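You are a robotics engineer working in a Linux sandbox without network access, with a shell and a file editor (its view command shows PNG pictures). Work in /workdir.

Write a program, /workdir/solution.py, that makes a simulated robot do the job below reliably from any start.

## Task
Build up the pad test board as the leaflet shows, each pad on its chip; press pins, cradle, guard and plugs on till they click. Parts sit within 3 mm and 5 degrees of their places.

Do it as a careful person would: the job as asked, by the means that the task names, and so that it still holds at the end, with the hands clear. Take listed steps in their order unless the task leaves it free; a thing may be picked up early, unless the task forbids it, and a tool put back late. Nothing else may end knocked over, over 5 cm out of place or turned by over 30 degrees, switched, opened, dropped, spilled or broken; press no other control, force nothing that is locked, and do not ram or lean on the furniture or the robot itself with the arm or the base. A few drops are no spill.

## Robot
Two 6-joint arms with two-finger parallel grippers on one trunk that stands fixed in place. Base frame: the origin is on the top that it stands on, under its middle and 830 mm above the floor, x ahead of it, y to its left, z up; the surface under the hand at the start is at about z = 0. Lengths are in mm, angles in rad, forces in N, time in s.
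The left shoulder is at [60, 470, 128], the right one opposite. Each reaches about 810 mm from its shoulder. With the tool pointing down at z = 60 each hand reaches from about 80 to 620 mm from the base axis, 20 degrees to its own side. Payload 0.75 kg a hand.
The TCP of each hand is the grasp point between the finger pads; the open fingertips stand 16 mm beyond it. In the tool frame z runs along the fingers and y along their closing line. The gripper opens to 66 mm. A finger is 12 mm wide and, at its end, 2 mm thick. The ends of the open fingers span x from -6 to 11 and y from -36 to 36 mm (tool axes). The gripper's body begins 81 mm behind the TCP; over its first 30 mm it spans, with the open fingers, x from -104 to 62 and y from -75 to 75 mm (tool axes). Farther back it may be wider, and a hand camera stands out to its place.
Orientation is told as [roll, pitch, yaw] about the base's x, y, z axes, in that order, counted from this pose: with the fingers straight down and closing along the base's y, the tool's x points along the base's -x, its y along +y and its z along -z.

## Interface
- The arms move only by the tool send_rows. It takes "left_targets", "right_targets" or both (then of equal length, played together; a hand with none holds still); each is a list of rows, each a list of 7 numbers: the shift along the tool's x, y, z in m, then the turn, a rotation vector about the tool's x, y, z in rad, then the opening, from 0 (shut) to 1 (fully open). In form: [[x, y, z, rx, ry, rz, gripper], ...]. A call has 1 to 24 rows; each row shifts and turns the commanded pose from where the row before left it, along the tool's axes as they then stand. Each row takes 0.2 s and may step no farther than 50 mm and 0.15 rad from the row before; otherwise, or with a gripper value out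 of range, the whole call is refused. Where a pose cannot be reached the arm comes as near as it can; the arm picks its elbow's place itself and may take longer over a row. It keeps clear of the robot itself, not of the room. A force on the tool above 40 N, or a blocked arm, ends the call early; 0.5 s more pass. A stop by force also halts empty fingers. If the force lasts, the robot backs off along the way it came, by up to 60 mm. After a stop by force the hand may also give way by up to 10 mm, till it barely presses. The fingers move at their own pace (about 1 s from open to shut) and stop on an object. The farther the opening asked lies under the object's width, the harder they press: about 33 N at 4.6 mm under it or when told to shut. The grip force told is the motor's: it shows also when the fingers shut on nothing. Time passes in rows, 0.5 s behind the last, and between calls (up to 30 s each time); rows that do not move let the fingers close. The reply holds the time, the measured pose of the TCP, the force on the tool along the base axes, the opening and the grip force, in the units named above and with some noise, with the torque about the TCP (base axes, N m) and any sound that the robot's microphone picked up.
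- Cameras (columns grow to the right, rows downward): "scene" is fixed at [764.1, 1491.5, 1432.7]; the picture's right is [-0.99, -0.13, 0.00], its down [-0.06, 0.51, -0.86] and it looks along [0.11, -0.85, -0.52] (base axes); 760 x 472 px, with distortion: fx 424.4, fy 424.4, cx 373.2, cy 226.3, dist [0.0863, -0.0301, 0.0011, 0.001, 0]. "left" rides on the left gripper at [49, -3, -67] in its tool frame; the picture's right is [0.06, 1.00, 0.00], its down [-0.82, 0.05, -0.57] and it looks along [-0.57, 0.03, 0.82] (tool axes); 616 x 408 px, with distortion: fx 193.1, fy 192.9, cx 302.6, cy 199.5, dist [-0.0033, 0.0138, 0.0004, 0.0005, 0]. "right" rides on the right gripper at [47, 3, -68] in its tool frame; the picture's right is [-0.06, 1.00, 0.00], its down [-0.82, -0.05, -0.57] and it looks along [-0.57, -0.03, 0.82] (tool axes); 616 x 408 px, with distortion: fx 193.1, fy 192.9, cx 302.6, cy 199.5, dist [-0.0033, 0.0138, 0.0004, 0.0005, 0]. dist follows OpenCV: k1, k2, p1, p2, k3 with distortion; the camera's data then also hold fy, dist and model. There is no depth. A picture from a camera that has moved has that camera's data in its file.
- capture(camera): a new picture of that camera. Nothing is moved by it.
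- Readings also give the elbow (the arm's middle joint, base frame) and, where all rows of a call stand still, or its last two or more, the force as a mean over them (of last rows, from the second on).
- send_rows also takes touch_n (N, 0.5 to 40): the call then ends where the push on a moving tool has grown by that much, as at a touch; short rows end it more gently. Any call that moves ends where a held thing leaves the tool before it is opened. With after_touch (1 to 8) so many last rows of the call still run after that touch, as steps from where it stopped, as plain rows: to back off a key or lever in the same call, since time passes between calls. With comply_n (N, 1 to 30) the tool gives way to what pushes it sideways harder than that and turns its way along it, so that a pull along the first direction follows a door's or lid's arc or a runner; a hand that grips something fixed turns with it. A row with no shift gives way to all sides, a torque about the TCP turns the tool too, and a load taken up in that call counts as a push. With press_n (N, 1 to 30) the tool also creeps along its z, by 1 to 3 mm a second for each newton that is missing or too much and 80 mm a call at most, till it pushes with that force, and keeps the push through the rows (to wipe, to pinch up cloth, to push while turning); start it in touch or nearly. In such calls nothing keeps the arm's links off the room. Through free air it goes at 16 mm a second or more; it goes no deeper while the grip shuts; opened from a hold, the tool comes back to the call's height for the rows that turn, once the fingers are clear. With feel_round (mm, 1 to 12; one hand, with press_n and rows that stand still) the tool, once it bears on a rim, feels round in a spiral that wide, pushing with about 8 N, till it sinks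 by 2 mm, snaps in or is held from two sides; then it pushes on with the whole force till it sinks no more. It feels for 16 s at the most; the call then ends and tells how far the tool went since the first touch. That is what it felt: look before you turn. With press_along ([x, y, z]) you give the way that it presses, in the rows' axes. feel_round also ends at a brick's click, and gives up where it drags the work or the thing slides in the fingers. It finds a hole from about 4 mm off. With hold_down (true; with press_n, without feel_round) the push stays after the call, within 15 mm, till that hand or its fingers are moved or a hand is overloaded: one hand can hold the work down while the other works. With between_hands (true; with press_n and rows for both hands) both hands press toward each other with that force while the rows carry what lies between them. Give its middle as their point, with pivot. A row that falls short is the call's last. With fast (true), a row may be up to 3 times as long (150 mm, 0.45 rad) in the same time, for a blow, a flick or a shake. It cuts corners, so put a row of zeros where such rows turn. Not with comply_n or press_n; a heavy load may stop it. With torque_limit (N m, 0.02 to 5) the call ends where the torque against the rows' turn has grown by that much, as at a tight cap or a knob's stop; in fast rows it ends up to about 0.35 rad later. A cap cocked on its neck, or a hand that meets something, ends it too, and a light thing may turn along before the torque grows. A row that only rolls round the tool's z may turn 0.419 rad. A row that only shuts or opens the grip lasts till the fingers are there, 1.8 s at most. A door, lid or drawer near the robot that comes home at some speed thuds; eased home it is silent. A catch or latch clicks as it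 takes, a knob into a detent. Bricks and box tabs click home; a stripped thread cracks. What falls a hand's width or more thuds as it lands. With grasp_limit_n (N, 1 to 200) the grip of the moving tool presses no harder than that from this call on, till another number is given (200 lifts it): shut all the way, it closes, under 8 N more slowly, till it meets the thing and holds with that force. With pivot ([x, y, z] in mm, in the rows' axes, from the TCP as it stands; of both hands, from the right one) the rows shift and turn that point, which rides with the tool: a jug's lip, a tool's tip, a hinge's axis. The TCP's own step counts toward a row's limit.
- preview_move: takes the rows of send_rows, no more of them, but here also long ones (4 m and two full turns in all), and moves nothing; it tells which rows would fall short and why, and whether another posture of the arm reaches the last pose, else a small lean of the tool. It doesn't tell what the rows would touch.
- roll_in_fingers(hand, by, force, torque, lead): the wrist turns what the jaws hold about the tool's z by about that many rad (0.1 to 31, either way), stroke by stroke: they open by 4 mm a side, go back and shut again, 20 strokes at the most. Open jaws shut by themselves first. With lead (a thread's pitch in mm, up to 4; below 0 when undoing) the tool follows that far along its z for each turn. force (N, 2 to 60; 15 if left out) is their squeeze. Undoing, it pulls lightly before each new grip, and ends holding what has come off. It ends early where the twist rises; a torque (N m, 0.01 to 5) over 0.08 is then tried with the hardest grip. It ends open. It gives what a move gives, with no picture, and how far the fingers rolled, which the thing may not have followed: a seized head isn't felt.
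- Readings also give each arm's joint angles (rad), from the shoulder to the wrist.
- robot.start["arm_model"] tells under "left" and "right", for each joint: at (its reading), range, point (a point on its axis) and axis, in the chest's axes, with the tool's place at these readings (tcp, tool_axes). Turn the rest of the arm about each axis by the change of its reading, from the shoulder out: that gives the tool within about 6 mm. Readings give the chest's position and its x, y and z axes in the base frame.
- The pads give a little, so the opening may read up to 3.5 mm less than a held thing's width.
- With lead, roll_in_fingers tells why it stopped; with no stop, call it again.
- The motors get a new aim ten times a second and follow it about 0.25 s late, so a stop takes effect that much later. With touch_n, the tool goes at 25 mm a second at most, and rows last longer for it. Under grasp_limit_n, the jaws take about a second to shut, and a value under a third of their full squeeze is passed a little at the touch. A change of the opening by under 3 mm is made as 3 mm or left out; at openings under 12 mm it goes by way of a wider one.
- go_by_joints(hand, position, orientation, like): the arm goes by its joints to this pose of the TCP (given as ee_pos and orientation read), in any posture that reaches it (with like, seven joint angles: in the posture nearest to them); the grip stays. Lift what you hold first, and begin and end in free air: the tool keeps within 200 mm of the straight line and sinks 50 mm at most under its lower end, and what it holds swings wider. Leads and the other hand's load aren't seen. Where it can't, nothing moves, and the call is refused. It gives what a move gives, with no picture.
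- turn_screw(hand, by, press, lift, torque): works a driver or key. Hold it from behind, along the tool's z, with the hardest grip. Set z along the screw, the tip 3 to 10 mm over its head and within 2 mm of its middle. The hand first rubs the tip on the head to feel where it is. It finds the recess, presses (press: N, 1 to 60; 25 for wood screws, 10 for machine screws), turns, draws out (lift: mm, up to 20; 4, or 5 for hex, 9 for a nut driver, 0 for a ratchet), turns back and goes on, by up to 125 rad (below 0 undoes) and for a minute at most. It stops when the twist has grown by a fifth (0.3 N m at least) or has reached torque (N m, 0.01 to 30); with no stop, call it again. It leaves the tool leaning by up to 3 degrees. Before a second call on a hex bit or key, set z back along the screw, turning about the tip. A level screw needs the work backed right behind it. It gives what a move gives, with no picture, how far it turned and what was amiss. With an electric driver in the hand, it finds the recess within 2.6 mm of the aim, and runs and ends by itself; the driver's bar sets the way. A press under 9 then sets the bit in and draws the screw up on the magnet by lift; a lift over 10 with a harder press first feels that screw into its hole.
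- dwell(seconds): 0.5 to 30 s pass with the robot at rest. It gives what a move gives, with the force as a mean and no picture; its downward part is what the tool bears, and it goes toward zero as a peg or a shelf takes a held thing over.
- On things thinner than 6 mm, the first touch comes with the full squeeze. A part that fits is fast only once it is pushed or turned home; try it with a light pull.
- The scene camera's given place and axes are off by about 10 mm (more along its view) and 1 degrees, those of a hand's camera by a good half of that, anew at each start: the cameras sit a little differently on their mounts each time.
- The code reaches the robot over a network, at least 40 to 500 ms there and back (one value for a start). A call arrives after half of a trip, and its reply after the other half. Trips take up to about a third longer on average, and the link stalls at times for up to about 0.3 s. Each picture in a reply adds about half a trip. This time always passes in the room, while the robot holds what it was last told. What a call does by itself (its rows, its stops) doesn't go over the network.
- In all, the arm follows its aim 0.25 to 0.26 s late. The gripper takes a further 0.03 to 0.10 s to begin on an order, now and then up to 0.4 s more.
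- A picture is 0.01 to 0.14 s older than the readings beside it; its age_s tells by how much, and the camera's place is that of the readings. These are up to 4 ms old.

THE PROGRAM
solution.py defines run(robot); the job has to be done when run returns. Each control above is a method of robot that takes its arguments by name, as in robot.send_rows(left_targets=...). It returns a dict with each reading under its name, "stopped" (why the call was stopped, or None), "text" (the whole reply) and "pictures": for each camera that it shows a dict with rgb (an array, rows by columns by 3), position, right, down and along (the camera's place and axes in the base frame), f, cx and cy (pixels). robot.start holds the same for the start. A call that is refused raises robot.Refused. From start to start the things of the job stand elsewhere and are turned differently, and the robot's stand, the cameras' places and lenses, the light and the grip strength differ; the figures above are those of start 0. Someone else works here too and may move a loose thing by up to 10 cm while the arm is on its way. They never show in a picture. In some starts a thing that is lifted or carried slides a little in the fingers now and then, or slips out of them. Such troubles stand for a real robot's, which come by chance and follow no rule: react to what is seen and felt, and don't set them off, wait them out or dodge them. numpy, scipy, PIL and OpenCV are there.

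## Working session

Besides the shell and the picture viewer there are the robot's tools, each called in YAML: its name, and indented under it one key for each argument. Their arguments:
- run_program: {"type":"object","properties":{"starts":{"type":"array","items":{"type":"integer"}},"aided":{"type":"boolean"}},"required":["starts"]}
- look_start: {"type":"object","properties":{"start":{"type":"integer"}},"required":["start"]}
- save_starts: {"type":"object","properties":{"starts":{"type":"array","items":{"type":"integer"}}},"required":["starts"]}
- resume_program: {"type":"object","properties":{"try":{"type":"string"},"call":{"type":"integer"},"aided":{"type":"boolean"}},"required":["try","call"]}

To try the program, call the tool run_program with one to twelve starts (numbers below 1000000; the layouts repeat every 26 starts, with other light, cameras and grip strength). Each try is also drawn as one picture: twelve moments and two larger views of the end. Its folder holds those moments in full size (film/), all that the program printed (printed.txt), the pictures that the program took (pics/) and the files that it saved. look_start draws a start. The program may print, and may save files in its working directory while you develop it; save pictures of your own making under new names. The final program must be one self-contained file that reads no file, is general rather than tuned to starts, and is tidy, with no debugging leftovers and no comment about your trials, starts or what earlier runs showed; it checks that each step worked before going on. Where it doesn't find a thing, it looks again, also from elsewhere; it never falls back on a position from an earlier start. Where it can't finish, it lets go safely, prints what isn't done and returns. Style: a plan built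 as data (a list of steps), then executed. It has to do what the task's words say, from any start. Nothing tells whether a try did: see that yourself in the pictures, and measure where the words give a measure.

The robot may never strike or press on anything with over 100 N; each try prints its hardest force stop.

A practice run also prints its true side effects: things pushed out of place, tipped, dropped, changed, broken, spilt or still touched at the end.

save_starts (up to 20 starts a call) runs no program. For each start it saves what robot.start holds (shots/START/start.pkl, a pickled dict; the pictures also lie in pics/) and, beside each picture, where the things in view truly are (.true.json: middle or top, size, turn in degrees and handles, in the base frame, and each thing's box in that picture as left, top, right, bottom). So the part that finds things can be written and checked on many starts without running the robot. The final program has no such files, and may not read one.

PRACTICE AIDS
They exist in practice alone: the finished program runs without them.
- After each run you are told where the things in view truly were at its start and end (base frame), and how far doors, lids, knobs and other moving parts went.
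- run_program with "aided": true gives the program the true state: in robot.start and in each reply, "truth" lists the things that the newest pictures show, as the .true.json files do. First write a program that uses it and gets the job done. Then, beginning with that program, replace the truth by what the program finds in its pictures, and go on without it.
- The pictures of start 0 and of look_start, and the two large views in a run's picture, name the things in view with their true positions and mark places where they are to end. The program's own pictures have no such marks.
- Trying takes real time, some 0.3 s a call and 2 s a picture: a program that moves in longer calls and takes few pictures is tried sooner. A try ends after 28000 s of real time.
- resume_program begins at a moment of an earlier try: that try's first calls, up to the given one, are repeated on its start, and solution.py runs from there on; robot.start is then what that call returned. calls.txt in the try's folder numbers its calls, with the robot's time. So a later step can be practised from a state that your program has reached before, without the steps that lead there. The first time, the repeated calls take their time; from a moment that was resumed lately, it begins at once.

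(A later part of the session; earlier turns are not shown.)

run_program:
  starts: [13,14,15,42,17,19,20,21,23,24,25,0]
  aided: true

```text
start 13: the program ran to its end; ended at 351 s after 236 calls; force stops 0; side effects: none; picture: runs/018_start13/film.png
truly, at the start (base frame, mm): pad test board middle [399.0, -13.0, 22.0], turned 121.0 degrees; gap pad middle [237.0, -194.0, 19.0], turned 45.0 degrees; gap pad middle [283.0, -148.0, 18.0], turned 45.0 degrees; gap pad middle [191.0, -240.0, 20.0], turned 45.0 degrees; heat sink middle [182.0, -140.0, 23.0], turned 45.0 degrees; cooling fan middle [580.0, 347.0, 18.0], turned -118.0 degrees; cooling fan middle [536.0, 206.0, 18.0], turned -49.0 degrees; push pin middle [284.0, -75.0, 12.0], turned 63.0 degrees; push pin middle [328.0, -139.0, 14.0], turned 15.0 degrees; push pin middle [294.0, -206.0, 12.0], turned -11.0 degrees; fan cradle middle [559.0, 90.0, 20.0], turned 99.0 degrees; fan guard middle [638.0, 240.0, 16.0], turned -132.0 degrees; sensor plug middle [615.0, 138.0, 14.0], turned -138.0 degrees; sensor plug middle [397.0, 194.0, 14.0], turned 106.0 degrees; sensor plug middle [474.0, 183.0, 14.0], turned -21.0 degrees; test board leaflet middle [160.0, 238.0, 133.0], turned 45.0 degrees
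truly, at the end (base frame, mm): pad test board middle [399.0, -13.0, 22.0], turned 121.0 degrees; gap pad middle [237.0, -194.0, 19.0], turned 45.0 degrees; gap pad middle [283.0, -148.0, 18.0], turned 45.0 degrees; gap pad middle [191.0, -240.0, 20.0], turned 45.0 degrees; heat sink middle [182.0, -140.0, 23.0], turned 45.0 degrees; cooling fan middle [580.0, 347.0, 18.0], turned -118.0 degrees; cooling fan middle [536.0, 206.0, 18.0], turned -49.0 degrees; push pin middle [284.0, -75.0, 12.0], turned 63.0 degrees; push pin middle [328.0, -139.0, 14.0], turned 15.0 degrees; push pin middle [294.0, -206.0, 12.0], turned -11.0 degrees; fan cradle middle [559.0, 90.0, 20.0], turned 99.0 degrees; fan guard middle [638.0, 240.0, 16.0], turned -132.0 degrees; sensor plug middle [615.0, 138.0, 14.0], turned -138.0 degrees; sensor plug middle [397.0, 194.0, 14.0], turned 106.0 degrees; sensor plug middle [474.0, 183.0, 14.0], turned -21.0 degrees; table sign middle [622.0, 580.0, 55.0], turned -41.0 degrees
truly, parts that move: seventh island drawer slides from 0 (shut) to 360 (open) mm: 0 at the start, 0 to 0 on the way, 0 at the end
16 [2.4  0.75]

start 14: the program ran to its end; ended at 341 s after 235 calls; force stops 0; side effects: none; picture: runs/018_start14/film.png
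truly, at the start (base frame, mm): pad test board middle [248.0, 62.0, 22.0], turned -153.0 degrees; gap pad middle [221.0, 269.0, 18.0], turned -100.0 degrees; heat sink middle [294.0, 292.0, 23.0], turned -94.0 degrees; cooling fan middle [314.0, -130.0, 18.0], turned -159.0 degrees; cooling fan middle [226.0, -225.0, 18.0], turned 49.0 degrees; push pin middle [317.0, 409.0, 14.0], turned 171.0 degrees; push pin middle [393.0, 408.0, 14.0], turned -29.0 degrees; push pin middle [435.0, 263.0, 6.0], turned -177.0 degrees; fan cradle middle [222.0, -135.0, 20.0], turned -89.0 degrees; fan guard middle [219.0, -324.0, 16.0], turned -13.0 degrees; sensor plug middle [323.0, -73.0, 14.0], turned 87.0 degrees; sensor plug middle [353.0, -289.0, 14.0], turned -127.0 degrees; sensor plug middle [315.0, -373.0, 7.0], turned -110.0 degrees; fan board middle [278.0, -199.0, 13.0], turned -89.0 degrees; heat sink board middle [297.0, 321.0, 13.0], turned -100.0 degrees; test board leaflet middle [587.0, 67.0, 133.0], turned -95.0 degrees
truly, at the end (base frame, mm): pad test board middle [248.0, 62.0, 22.0], turned -153.0 degrees; gap pad middle [221.0, 269.0, 18.0], turned -100.0 degrees; heat sink middle [294.0, 292.0, 23.0], turned -94.0 degrees; cooling fan middle [314.0, -130.0, 18.0], turned -159.0 degrees; cooling fan middle [226.0, -225.0, 18.0], turned 49.0 degrees; push pin middle [317.0, 409.0, 14.0], turned 171.0 degrees; push pin middle [393.0, 408.0, 14.0], turned -29.0 degrees; push pin middle [435.0, 263.0, 6.0], turned -177.0 degrees; fan cradle middle [222.0, -135.0, 20.0], turned -89.0 degrees; fan guard middle [219.0, -324.0, 16.0], turned -13.0 degrees; sensor plug middle [323.0, -73.0, 14.0], turned 87.0 degrees; sensor plug middle [353.0, -289.0,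 14.0], turned -127.0 degrees; sensor plug middle [315.0, -373.0, 7.0], turned -110.0 degrees; table sign middle [520.0, -500.0, 55.0], turned -176.0 degrees; heat sink board middle [297.0, 321.0, 13.0], turned -100.0 degrees; fan board middle [278.0, -199.0, 13.0], turned -89.0 degrees
16 [-4.2   3.04]

start 15: the program ran to its end; ended at 399 s after 236 calls; force stops 0; side effects: none; picture: runs/018_start15/film.png
truly, at the start (base frame, mm): pad test board middle [367.0, 30.0, 22.0], turned -44.0 degrees; gap pad middle [231.0, -198.0, 19.0], turned 45.0 degrees; gap pad middle [277.0, -151.0, 18.0], turned 45.0 degrees; gap pad middle [185.0, -244.0, 20.0], turned 45.0 degrees; heat sink middle [177.0, -143.0, 23.0], turned 45.0 degrees; cooling fan middle [505.0, 190.0, 18.0], turned 48.0 degrees; cooling fan middle [562.0, 253.0, 18.0], turned 48.0 degrees; push pin middle [183.0, -3.0, 14.0], turned 175.0 degrees; push pin middle [357.0, -97.0, 6.0], turned 84.0 degrees; push pin middle [140.0, -103.0, 14.0], turned -96.0 degrees; fan cradle middle [559.0, 77.0, 20.0], turned -80.0 degrees; fan guard middle [634.0, 219.0, 16.0], turned 48.0 degrees; sensor plug middle [664.0, 184.0, 14.0], turned -77.0 degrees; sensor plug middle [584.0, 372.0, 7.0], turned 47.0 degrees; sensor plug middle [563.0, 312.0, 14.0], turned -29.0 degrees; test board leaflet middle [277.0, 305.0, 133.0], turned 44.0 degrees
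truly, at the end (base frame, mm): pad test board middle [367.0, 30.0, 22.0], turned -44.0 degrees; gap pad middle [231.0, -198.0, 19.0], turned 45.0 degrees; gap pad middle [277.0, -151.0, 18.0], turned 45.0 degrees; gap pad middle [185.0, -244.0, 20.0], turned 45.0 degrees; heat sink middle [177.0, -143.0, 23.0], turned 45.0 degrees; cooling fan middle [505.0, 190.0, 18.0], turned 48.0 degrees; cooling fan middle [562.0, 253.0, 18.0], turned 48.0 degrees; push pin middle [357.0, -97.0, 6.0], turned 84.0 degrees; fan cradle middle [559.0, 77.0, 20.0], turned -80.0 degrees; fan guard middle [634.0, 219.0, 16.0], turned 48.0 degrees; sensor plug middle [664.0, 184.0, 14.0], turned -77.0 degrees; sensor plug middle [584.0, 372.0, 7.0], turned 47.0 degrees; sensor plug middle [563.0, 312.0, 14.0], turned -29.0 degrees; test board leaflet middle [277.0, 305.0, 133.0], turned 44.0 degrees; table sign middle [622.0, 580.0, 55.0], turned -41.0 degrees
truly, parts that move: seventh island drawer slides from 0 (shut) to 360 (open) mm: 0 at the start, 0 to 0 on the way, 0 at the end
16 [ 1.38 -2.57]

start 42: the program ran to its end; ended at 396 s after 234 calls; force stops 0; side effects: none; picture: runs/018_start42/film.png
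truly, at the start (base frame, mm): pad test board middle [339.0, -42.0, 22.0], turned 135.0 degrees; gap pad middle [605.0, -216.0, 20.0], turned 152.0 degrees; heat sink middle [512.0, -253.0, 23.0], turned 152.0 degrees; cooling fan middle [121.0, 93.0, 18.0], turned -99.0 degrees; push pin middle [633.0, -259.0, 14.0], turned -9.0 degrees; push pin middle [543.0, -356.0, 32.0], turned -30.0 degrees; push pin middle [390.0, -270.0, 14.0], turned 156.0 degrees; push pin middle [463.0, -109.0, 14.0], turned -110.0 degrees; fan cradle middle [234.0, 155.0, 20.0], turned -133.0 degrees; fan guard middle [131.0, 261.0, 16.0], turned -156.0 degrees; sensor plug middle [289.0, 61.0, 6.0], turned -52.0 degrees; fan board middle [128.0, 127.0, 13.0], turned 137.0 degrees
truly, at the end (base frame, mm): pad test board middle [339.0, -42.0, 22.0], turned 135.0 degrees; gap pad middle [605.0, -216.0, 20.0], turned 152.0 degrees; heat sink middle [512.0, -253.0, 23.0], turned 152.0 degrees; cooling fan middle [121.0, 93.0, 18.0], turned -99.0 degrees; push pin middle [633.0, -259.0, 14.0], turned -9.0 degrees; push pin middle [543.0, -356.0, 32.0], turned -30.0 degrees; push pin middle [390.0, -270.0, 14.0], turned 156.0 degrees; push pin middle [463.0, -109.0, 14.0], turned -110.0 degrees; fan cradle middle [234.0, 155.0, 20.0], turned -133.0 degrees; fan guard middle [131.0, 261.0, 16.0], turned -156.0 degrees; sensor plug middle [289.0, 61.0, 6.0], turned -52.0 degrees; sensor plug middle [194.0, 208.0, 14.0], turned -129.0 degrees; test board leaflet middle [166.0, -274.0, 133.0], turned 133.0 degrees; heat sink board middle [517.0, -243.0, 13.0], turned 152.0 degrees
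truly, parts that move: seventh island drawer slides from 0 (shut) to 360 (open) mm: 0 at the start, 0 to 0 on the way, 0 at the end; sixth island drawer slides from 0 (shut) to 360 (open) mm: 0 at the start, 0 to 0 on the way, 0 at the end
16 [-3.02  1.11]

start 17: the program ran to its end; ended at 396 s after 239 calls; force stops 0; side effects: none; picture: runs/018_start17/film.png
truly, at the start (base frame, mm): pad test board middle [340.0, -4.0, 22.0], turned -44.0 degrees; gap pad middle [226.0, -199.0, 19.0], turned 53.0 degrees; gap pad middle [265.0, -147.0, 18.0], turned 53.0 degrees; gap pad middle [187.0, -251.0, 20.0], turned 53.0 degrees; heat sink middle [129.0, -216.0, 23.0], turned -118.0 degrees; cooling fan middle [580.0, 327.0, 18.0], turned 55.0 degrees; cooling fan middle [609.0, 266.0, 18.0], turned -143.0 degrees; push pin middle [268.0, -40.0, 6.0], turned 123.0 degrees; push pin middle [200.0, -58.0, 14.0], turned 177.0 degrees; fan cradle middle [573.0, 150.0, 20.0], turned 149.0 degrees; fan guard middle [704.0, 240.0, 14.0], turned -177.0 degrees; sensor plug middle [450.0, 79.0, 6.0], turned 122.0 degrees; sensor plug middle [421.0, 195.0, 14.0], turned 1.0 degrees; sensor plug middle [470.0, 173.0, 14.0], turned 32.0 degrees; test board leaflet middle [236.0, 289.0, 133.0], turned 51.0 degrees; fan board middle [546.0, 230.0, 13.0], turned 47.0 degrees
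truly, at the end (base frame, mm): pad test board middle [340.0, -4.0, 22.0], turned -44.0 degrees; gap pad middle [226.0, -199.0, 19.0], turned 53.0 degrees; gap pad middle [265.0, -147.0, 18.0], turned 53.0 degrees; gap pad middle [187.0, -251.0, 20.0], turned 53.0 degrees; heat sink middle [129.0, -216.0, 23.0], turned -118.0 degrees; cooling fan middle [580.0, 327.0, 18.0], turned 55.0 degrees; cooling fan middle [609.0, 266.0, 18.0], turned -143.0 degrees; push pin middle [268.0, -40.0, 6.0], turned 123.0 degrees; fan cradle middle [573.0, 150.0, 20.0], turned 149.0 degrees; fan guard middle [704.0, 240.0, 14.0], turned -177.0 degrees; sensor plug middle [450.0, 79.0, 6.0], turned 122.0 degrees; sensor plug middle [421.0, 195.0, 14.0], turned 1.0 degrees; sensor plug middle [470.0, 173.0, 14.0], turned 32.0 degrees; test board leaflet middle [236.0, 289.0, 133.0], turned 51.0 degrees; table sign middle [622.0, 580.0, 55.0], turned -41.0 degrees
truly, parts that move: seventh island drawer slides from 0 (shut) to 360 (open) mm: 0 at the start, 0 to 0 on the way, 0 at the end
16 [ 5.26 -1.3 ]

start 19: the program ran to its end; ended at 392 s after 230 calls; force stops 0; side effects: none; picture: runs/018_start19/film.png
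truly, at the start (base frame, mm): pad test board middle [240.0, 20.0, 22.0], turned -90.0 degrees; gap pad middle [202.0, 276.0, 19.0], turned -85.0 degrees; gap pad middle [208.0, 212.0, 18.0], turned -85.0 degrees; gap pad middle [196.0, 341.0, 20.0], turned -85.0 degrees; heat sink middle [279.0, 283.0, 23.0], turned -85.0 degrees; cooling fan middle [265.0, -162.0, 18.0], turned 114.0 degrees; cooling fan middle [278.0, -230.0, 18.0], turned -92.0 degrees; push pin middle [156.0, 176.0, 6.0], turned -43.0 degrees; push pin middle [163.0, 263.0, 14.0], turned -109.0 degrees; push pin middle [333.0, 257.0, 14.0], turned -91.0 degrees; push pin middle [220.0, 477.0, 6.0], turned 50.0 degrees; fan cradle middle [148.0, -156.0, 18.0], turned -78.0 degrees; fan guard middle [205.0, -313.0, 16.0], turned -90.0 degrees; sensor plug middle [142.0, -265.0, 9.0], turned -115.0 degrees; sensor plug middle [317.0, -115.0, 14.0], turned 51.0 degrees; sensor plug middle [271.0, -365.0, 14.0], turned -100.0 degrees
truly, at the end (base frame, mm): pad test board middle [240.0, 20.0, 22.0], turned -90.0 degrees; gap pad middle [202.0, 276.0, 19.0], turned -85.0 degrees; gap pad middle [208.0, 212.0, 18.0], turned -85.0 degrees; gap pad middle [196.0, 341.0, 20.0], turned -85.0 degrees; heat sink middle [279.0, 283.0, 23.0], turned -85.0 degrees; cooling fan middle [265.0, -162.0, 18.0], turned 114.0 degrees; cooling fan middle [278.0, -230.0, 18.0], turned -92.0 degrees; push pin middle [156.0, 176.0, 6.0], turned -43.0 degrees; push pin middle [163.0, 263.0, 14.0], turned -109.0 degrees; push pin middle [333.0, 257.0, 14.0], turned -91.0 degrees; push pin middle [220.0, 477.0, 6.0], turned 50.0 degrees; fan cradle middle [148.0, -156.0, 18.0], turned -78.0 degrees; fan guard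 middle [205.0, -313.0, 16.0], turned -90.0 degrees; sensor plug middle [142.0, -265.0, 9.0], turned -115.0 degrees; sensor plug middle [317.0, -115.0, 14.0], turned 51.0 degrees; sensor plug middle [271.0, -365.0, 14.0], turned -100.0 degrees
14 [0.42 1.51]

start 20: the program ran to its end; ended at 344 s after 236 calls; force stops 0; side effects: none; picture: runs/018_start20/film.png
truly, at the start (base frame, mm): pad test board middle [431.0, 111.0, 22.0], turned 130.0 degrees; gap pad middle [295.0, -133.0, 19.0], turned 55.0 degrees; gap pad middle [332.0, -80.0, 18.0], turned 55.0 degrees; gap pad middle [258.0, -186.0, 20.0], turned 55.0 degrees; heat sink middle [232.0, -89.0, 23.0], turned 55.0 degrees; cooling fan middle [787.0, 299.0, 18.0], turned -26.0 degrees; cooling fan middle [642.0, 334.0, 18.0], turned 45.0 degrees; push pin middle [310.0, -12.0, 14.0], turned 37.0 degrees; push pin middle [313.0, -190.0, 12.0], turned 6.0 degrees; push pin middle [292.0, -215.0, 13.0], turned -34.0 degrees; fan cradle middle [698.0, 244.0, 20.0], turned 123.0 degrees; fan guard middle [689.0, 388.0, 16.0], turned -34.0 degrees; sensor plug middle [437.0, 222.0, 7.0], turned -165.0 degrees; sensor plug middle [646.0, 102.0, 6.0], turned -93.0 degrees; test board leaflet middle [269.0, 325.0, 133.0], turned 46.0 degrees; heat sink board middle [242.0, -96.0, 13.0], turned 55.0 degrees
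truly, at the end (base frame, mm): pad test board middle [431.0, 111.0, 22.0], turned 130.0 degrees; gap pad middle [295.0, -133.0, 19.0], turned 55.0 degrees; gap pad middle [332.0, -80.0, 18.0], turned 55.0 degrees; gap pad middle [258.0, -186.0, 20.0], turned 55.0 degrees; heat sink middle [232.0, -89.0, 23.0], turned 55.0 degrees; cooling fan middle [787.0, 299.0, 18.0], turned -26.0 degrees; cooling fan middle [642.0, 334.0, 18.0], turned 45.0 degrees; push pin middle [310.0, -12.0, 14.0], turned 37.0 degrees; push pin middle [313.0, -190.0, 12.0], turned 6.0 degrees; push pin middle [292.0, -215.0, 13.0], turned -34.0 degrees; fan cradle middle [698.0, 244.0, 20.0], turned 123.0 degrees; fan guard middle [689.0, 388.0, 16.0], turned -34.0 degrees; test board leaflet middle [269.0, 325.0, 133.0], turned 46.0 degrees
truly, parts that move: seventh island drawer slides from 0 (shut) to 360 (open) mm: 0 at the start, 0 to 0 on the way, 0 at the end
16 [0.85 4.16]

start 21: the program ran to its end; ended at 425 s after 237 calls; force stops 0; side effects: none; picture: runs/018_start21/film.png
truly, at the start (base frame, mm): pad test board middle [382.0, 14.0, 22.0], turned 45.0 degrees; gap pad middle [244.0, -214.0, 19.0], turned 48.0 degrees; gap pad middle [287.0, -166.0, 18.0], turned 48.0 degrees; gap pad middle [200.0, -262.0, 20.0], turned 48.0 degrees; heat sink middle [187.0, -162.0, 23.0], turned 48.0 degrees; cooling fan middle [566.0, 183.0, 18.0], turned -29.0 degrees; cooling fan middle [563.0, 350.0, 18.0], turned -147.0 degrees; push pin middle [106.0, -242.0, 14.0], turned -59.0 degrees; push pin middle [322.0, -150.0, 14.0], turned 138.0 degrees; push pin middle [147.0, -92.0, 32.0], turned 48.0 degrees; fan cradle middle [565.0, 59.0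, 19.0], turned 114.0 degrees; fan guard middle [705.0, 264.0, 14.0], turned 4.0 degrees; sensor plug middle [425.0, 135.0, 6.0], turned -29.0 degrees; sensor plug middle [629.0, 206.0, 14.0], turned 8.0 degrees; sensor plug middle [437.0, 221.0, 14.0], turned 31.0 degrees; test board leaflet middle [265.0, 260.0, 133.0], turned 46.0 degrees
truly, at the end (base frame, mm): pad test board middle [382.0, 14.0, 22.0], turned 45.0 degrees; gap pad middle [244.0, -214.0, 19.0], turned 48.0 degrees; gap pad middle [287.0, -166.0, 18.0], turned 48.0 degrees; gap pad middle [200.0, -262.0, 20.0], turned 48.0 degrees; heat sink middle [187.0, -162.0, 23.0], turned 48.0 degrees; cooling fan middle [566.0, 183.0, 18.0], turned -29.0 degrees; cooling fan middle [563.0, 350.0, 18.0], turned -147.0 degrees; push pin middle [106.0, -242.0, 14.0], turned -59.0 degrees; push pin middle [322.0, -150.0, 14.0], turned 138.0 degrees; push pin middle [147.0, -92.0, 32.0], turned 48.0 degrees; fan cradle middle [565.0, 59.0, 19.0], turned 114.0 degrees; fan guard middle [705.0, 264.0, 14.0], turned 4.0 degrees; sensor plug middle [425.0, 135.0, 6.0], turned -29.0 degrees; sensor plug middle [629.0, 206.0, 14.0], turned 8.0 degrees; sensor plug middle [437.0, 221.0, 14.0], turned 31.0 degrees; test board leaflet middle [265.0, 260.0, 133.0], turned 46.0 degrees
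truly, parts that move: seventh island drawer slides from 0 (shut) to 360 (open) mm: 0 at the start, 0 to 0 on the way, 0 at the end
16 [0.51 1.64]

start 23: the program ran to its end; ended at 450 s after 237 calls; force stops 0; side effects: none; picture: runs/018_start23/film.png
truly, at the start (base frame, mm): pad test board middle [453.0, 85.0, 22.0], turned 45.0 degrees; gap pad middle [311.0, -148.0, 19.0], turned 39.0 degrees; gap pad middle [362.0, -107.0, 18.0], turned 39.0 degrees; gap pad middle [260.0, -189.0, 20.0], turned 39.0 degrees; heat sink middle [263.0, -88.0, 23.0], turned 39.0 degrees; cooling fan middle [523.0, 228.0, 18.0], turned 93.0 degrees; cooling fan middle [646.0, 433.0, 18.0], turned -126.0 degrees; push pin middle [157.0, -103.0, 14.0], turned 6.0 degrees; push pin middle [234.0, 49.0, 6.0], turned -29.0 degrees; push pin middle [296.0, 35.0, 14.0], turned -90.0 degrees; fan cradle middle [606.0, 210.0, 20.0], turned 43.0 degrees; fan guard middle [704.0, 300.0, 16.0], turned 43.0 degrees; sensor plug middle [602.0, 346.0, 14.0], turned -14.0 degrees; sensor plug middle [744.0, 210.0, 7.0], turned -109.0 degrees; sensor plug middle [486.0, 284.0, 14.0], turned -89.0 degrees; test board leaflet middle [185.0, 235.0, 133.0], turned 37.0 degrees
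truly, at the end (base frame, mm): pad test board middle [453.0, 85.0, 22.0], turned 45.0 degrees; gap pad middle [311.0, -148.0, 19.0], turned 39.0 degrees; gap pad middle [362.0, -107.0, 18.0], turned 39.0 degrees; gap pad middle [260.0, -189.0, 20.0], turned 39.0 degrees; heat sink middle [263.0, -88.0, 23.0], turned 39.0 degrees; cooling fan middle [523.0, 228.0, 18.0], turned 93.0 degrees; cooling fan middle [646.0, 433.0, 18.0], turned -126.0 degrees; push pin middle [296.0, 35.0, 14.0], turned -90.0 degrees; fan cradle middle [606.0, 210.0, 20.0], turned 43.0 degrees; fan guard middle [704.0, 300.0, 16.0], turned 43.0 degrees; sensor plug middle [602.0, 346.0, 14.0], turned -14.0 degrees; sensor plug middle [744.0, 210.0, 7.0], turned -109.0 degrees; test board leaflet middle [185.0, 235.0, 133.0], turned 37.0 degrees
truly, parts that move: seventh island drawer slides from 0 (shut) to 360 (open) mm: 0 at the start, 0 to 0 on the way, 0 at the end; sixth island drawer slides from 0 (shut) to 360 (open) mm: 0 at the start, 0 to 0 on the way, 0 at the end
16 [ 1.42 -0.98]

start 24: the program ran to its end; ended at 383 s after 232 calls; force stops 0; side effects: none; picture: runs/018_start24/film.png
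truly, at the start (base frame, mm): pad test board middle [413.0, 87.0, 22.0], turned -29.0 degrees; gap pad middle [314.0, -131.0, 19.0], turned 46.0 degrees; gap pad middle [359.0, -84.0, 18.0], turned 46.0 degrees; gap pad middle [268.0, -178.0, 20.0], turned 46.0 degrees; heat sink middle [150.0, -127.0, 23.0], turned -18.0 degrees; cooling fan middle [642.0, 198.0, 18.0], turned 92.0 degrees; cooling fan middle [644.0, 331.0, 18.0], turned 43.0 degrees; push pin middle [300.0, -202.0, 14.0], turned -124.0 degrees; push pin middle [262.0, -226.0, 14.0], turned 18.0 degrees; push pin middle [316.0, -80.0, 14.0], turned -42.0 degrees; push pin middle [342.0, -6.0, 14.0], turned 47.0 degrees; fan cradle middle [731.0, 257.0, 20.0], turned 140.0 degrees; fan guard middle [698.0, 388.0, 16.0], turned 149.0 degrees; sensor plug middle [483.0, 177.0, 6.0], turned -61.0 degrees; sensor plug middle [499.0, 199.0, 16.0], turned -108.0 degrees; sensor plug middle [566.0, 313.0, 14.0], turned -100.0 degrees
truly, at the end (base frame, mm): pad test board middle [413.0, 87.0, 22.0], turned -29.0 degrees; gap pad middle [314.0, -131.0, 19.0], turned 46.0 degrees; gap pad middle [359.0, -84.0, 18.0], turned 46.0 degrees; gap pad middle [268.0, -178.0, 20.0], turned 46.0 degrees; heat sink middle [150.0, -127.0, 23.0], turned -18.0 degrees; cooling fan middle [642.0, 198.0, 18.0], turned 92.0 degrees; cooling fan middle [644.0, 331.0, 18.0], turned 43.0 degrees; push pin middle [300.0, -202.0, 14.0], turned -124.0 degrees; push pin middle [262.0, -226.0, 14.0], turned 18.0 degrees; push pin middle [316.0, -80.0, 14.0], turned -42.0 degrees; push pin middle [342.0, -6.0, 14.0], turned 47.0 degrees; fan cradle middle [731.0, 257.0, 20.0], turned 140.0 degrees; fan guard middle [698.0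, 388.0, 16.0], turned 149.0 degrees; sensor plug middle [483.0, 177.0, 6.0], turned -61.0 degrees; sensor plug middle [499.0, 199.0, 16.0], turned -108.0 degrees; sensor plug middle [566.0, 313.0, 14.0], turned -100.0 degrees
16 [-2.85  2.21]

start 25: the program ran to its end; ended at 368 s after 238 calls; force stops 0; side effects: none; picture: runs/018_start25/film.png
truly, at the start (base frame, mm): pad test board middle [388.0, 15.0, 22.0], turned -131.0 degrees; gap pad middle [237.0, -194.0, 19.0], turned 45.0 degrees; gap pad middle [283.0, -148.0, 18.0], turned 45.0 degrees; heat sink middle [182.0, -140.0, 23.0], turned 45.0 degrees; cooling fan middle [448.0, 168.0, 18.0], turned -91.0 degrees; cooling fan middle [537.0, 230.0, 18.0], turned 180.0 degrees; push pin middle [274.0, -59.0, 10.0], turned 57.0 degrees; push pin middle [315.0, -176.0, 14.0], turned -43.0 degrees; push pin middle [308.0, -127.0, 14.0], turned 173.0 degrees; fan cradle middle [553.0, 131.0, 20.0], turned 49.0 degrees; fan guard middle [666.0, 254.0, 16.0], turned -129.0 degrees; sensor plug middle [655.0, 105.0, 6.0], turned -93.0 degrees; sensor plug middle [619.0, 381.0, 6.0], turned -86.0 degrees; sensor plug middle [653.0, 164.0, 14.0], turned -132.0 degrees; test board leaflet middle [190.0, 235.0, 133.0], turned 33.0 degrees; fan board middle [554.0, 216.0, 13.0], turned 49.0 degrees
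truly, at the end (base frame, mm): pad test board middle [388.0, 15.0, 22.0], turned -131.0 degrees; gap pad middle [237.0, -194.0, 19.0], turned 45.0 degrees; gap pad middle [283.0, -148.0, 18.0], turned 45.0 degrees; gap pad middle [191.0, -240.0, 20.0], turned 45.0 degrees; heat sink middle [182.0, -140.0, 23.0], turned 45.0 degrees; cooling fan middle [448.0, 168.0, 18.0], turned -91.0 degrees; cooling fan middle [537.0, 230.0, 18.0], turned 180.0 degrees; push pin middle [274.0, -59.0, 10.0], turned 57.0 degrees; push pin middle [315.0, -176.0, 14.0], turned -43.0 degrees; push pin middle [308.0, -127.0, 14.0], turned 173.0 degrees; push pin middle [171.0, -268.0, 14.0], turned -2.0 degrees; fan cradle middle [553.0, 131.0, 20.0], turned 49.0 degrees; fan guard middle [666.0, 254.0, 16.0], turned -129.0 degrees; sensor plug middle [655.0, 105.0, 6.0], turned -93.0 degrees; sensor plug middle [653.0, 164.0, 14.0], turned -132.0 degrees; test board leaflet middle [190.0, 235.0, 133.0], turned 33.0 degrees
16 [ 4.05 -0.63]

start 0: the program ran to its end; ended at 333 s after 233 calls; force stops 0; side effects: none; picture: runs/018_start0/film.png
truly, at the start (base frame, mm): pad test board middle [446.0, -15.0, 22.0], turned 18.0 degrees; gap pad middle [619.0, -188.0, 19.0], turned 135.0 degrees; gap pad middle [573.0, -142.0, 18.0], turned 135.0 degrees; gap pad middle [665.0, -233.0, 20.0], turned 135.0 degrees; heat sink middle [564.0, -242.0, 23.0], turned 135.0 degrees; cooling fan middle [269.0, 30.0, 18.0], turned 14.0 degrees; cooling fan middle [45.0, 150.0, 18.0], turned 79.0 degrees; push pin middle [702.0, -262.0, 14.0], turned -96.0 degrees; push pin middle [488.0, -246.0, 14.0], turned -108.0 degrees; push pin middle [427.0, -240.0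, 14.0], turned -119.0 degrees; fan cradle middle [276.0, 121.0, 20.0], turned 139.0 degrees; fan guard middle [165.0, 245.0, 16.0], turned 159.0 degrees; sensor plug middle [346.0, 126.0, 14.0], turned -121.0 degrees; test board leaflet middle [199.0, -270.0, 133.0], turned 146.0 degrees; fan board middle [190.0, 122.0, 13.0], turned 139.0 degrees; heat sink board middle [573.0, -233.0, 13.0], turned 135.0 degrees
truly, at the end (base frame, mm): pad test board middle [446.0, -15.0, 22.0], turned 18.0 degrees; gap pad middle [619.0, -188.0, 19.0], turned 135.0 degrees; gap pad middle [665.0, -233.0, 20.0], turned 135.0 degrees; heat sink middle [564.0, -242.0, 23.0], turned 135.0 degrees; cooling fan middle [269.0, 30.0, 18.0], turned 14.0 degrees; cooling fan middle [45.0, 150.0, 18.0], turned 79.0 degrees; push pin middle [563.0, -349.0, 32.0], turned 135.0 degrees; push pin middle [702.0, -262.0, 14.0], turned -96.0 degrees; push pin middle [488.0, -246.0, 14.0], turned -108.0 degrees; push pin middle [427.0, -240.0, 14.0], turned -119.0 degrees; fan cradle middle [276.0, 121.0, 20.0], turned 139.0 degrees; fan guard middle [165.0, 245.0, 16.0], turned 159.0 degrees; sensor plug middle [346.0, 126.0, 14.0], turned -121.0 degrees; test board leaflet middle [199.0, -270.0, 133.0], turned 146.0 degrees
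truly, parts that move: seventh island drawer slides from 0 (shut) to 360 (open) mm: 0 at the start, 0 to 0 on the way, 0 at the end; sixth island drawer slides from 0 (shut) to 360 (open) mm: 0 at the start, 0 to 0 on the way, 0 at the end
16 [0.36 2.93]
```

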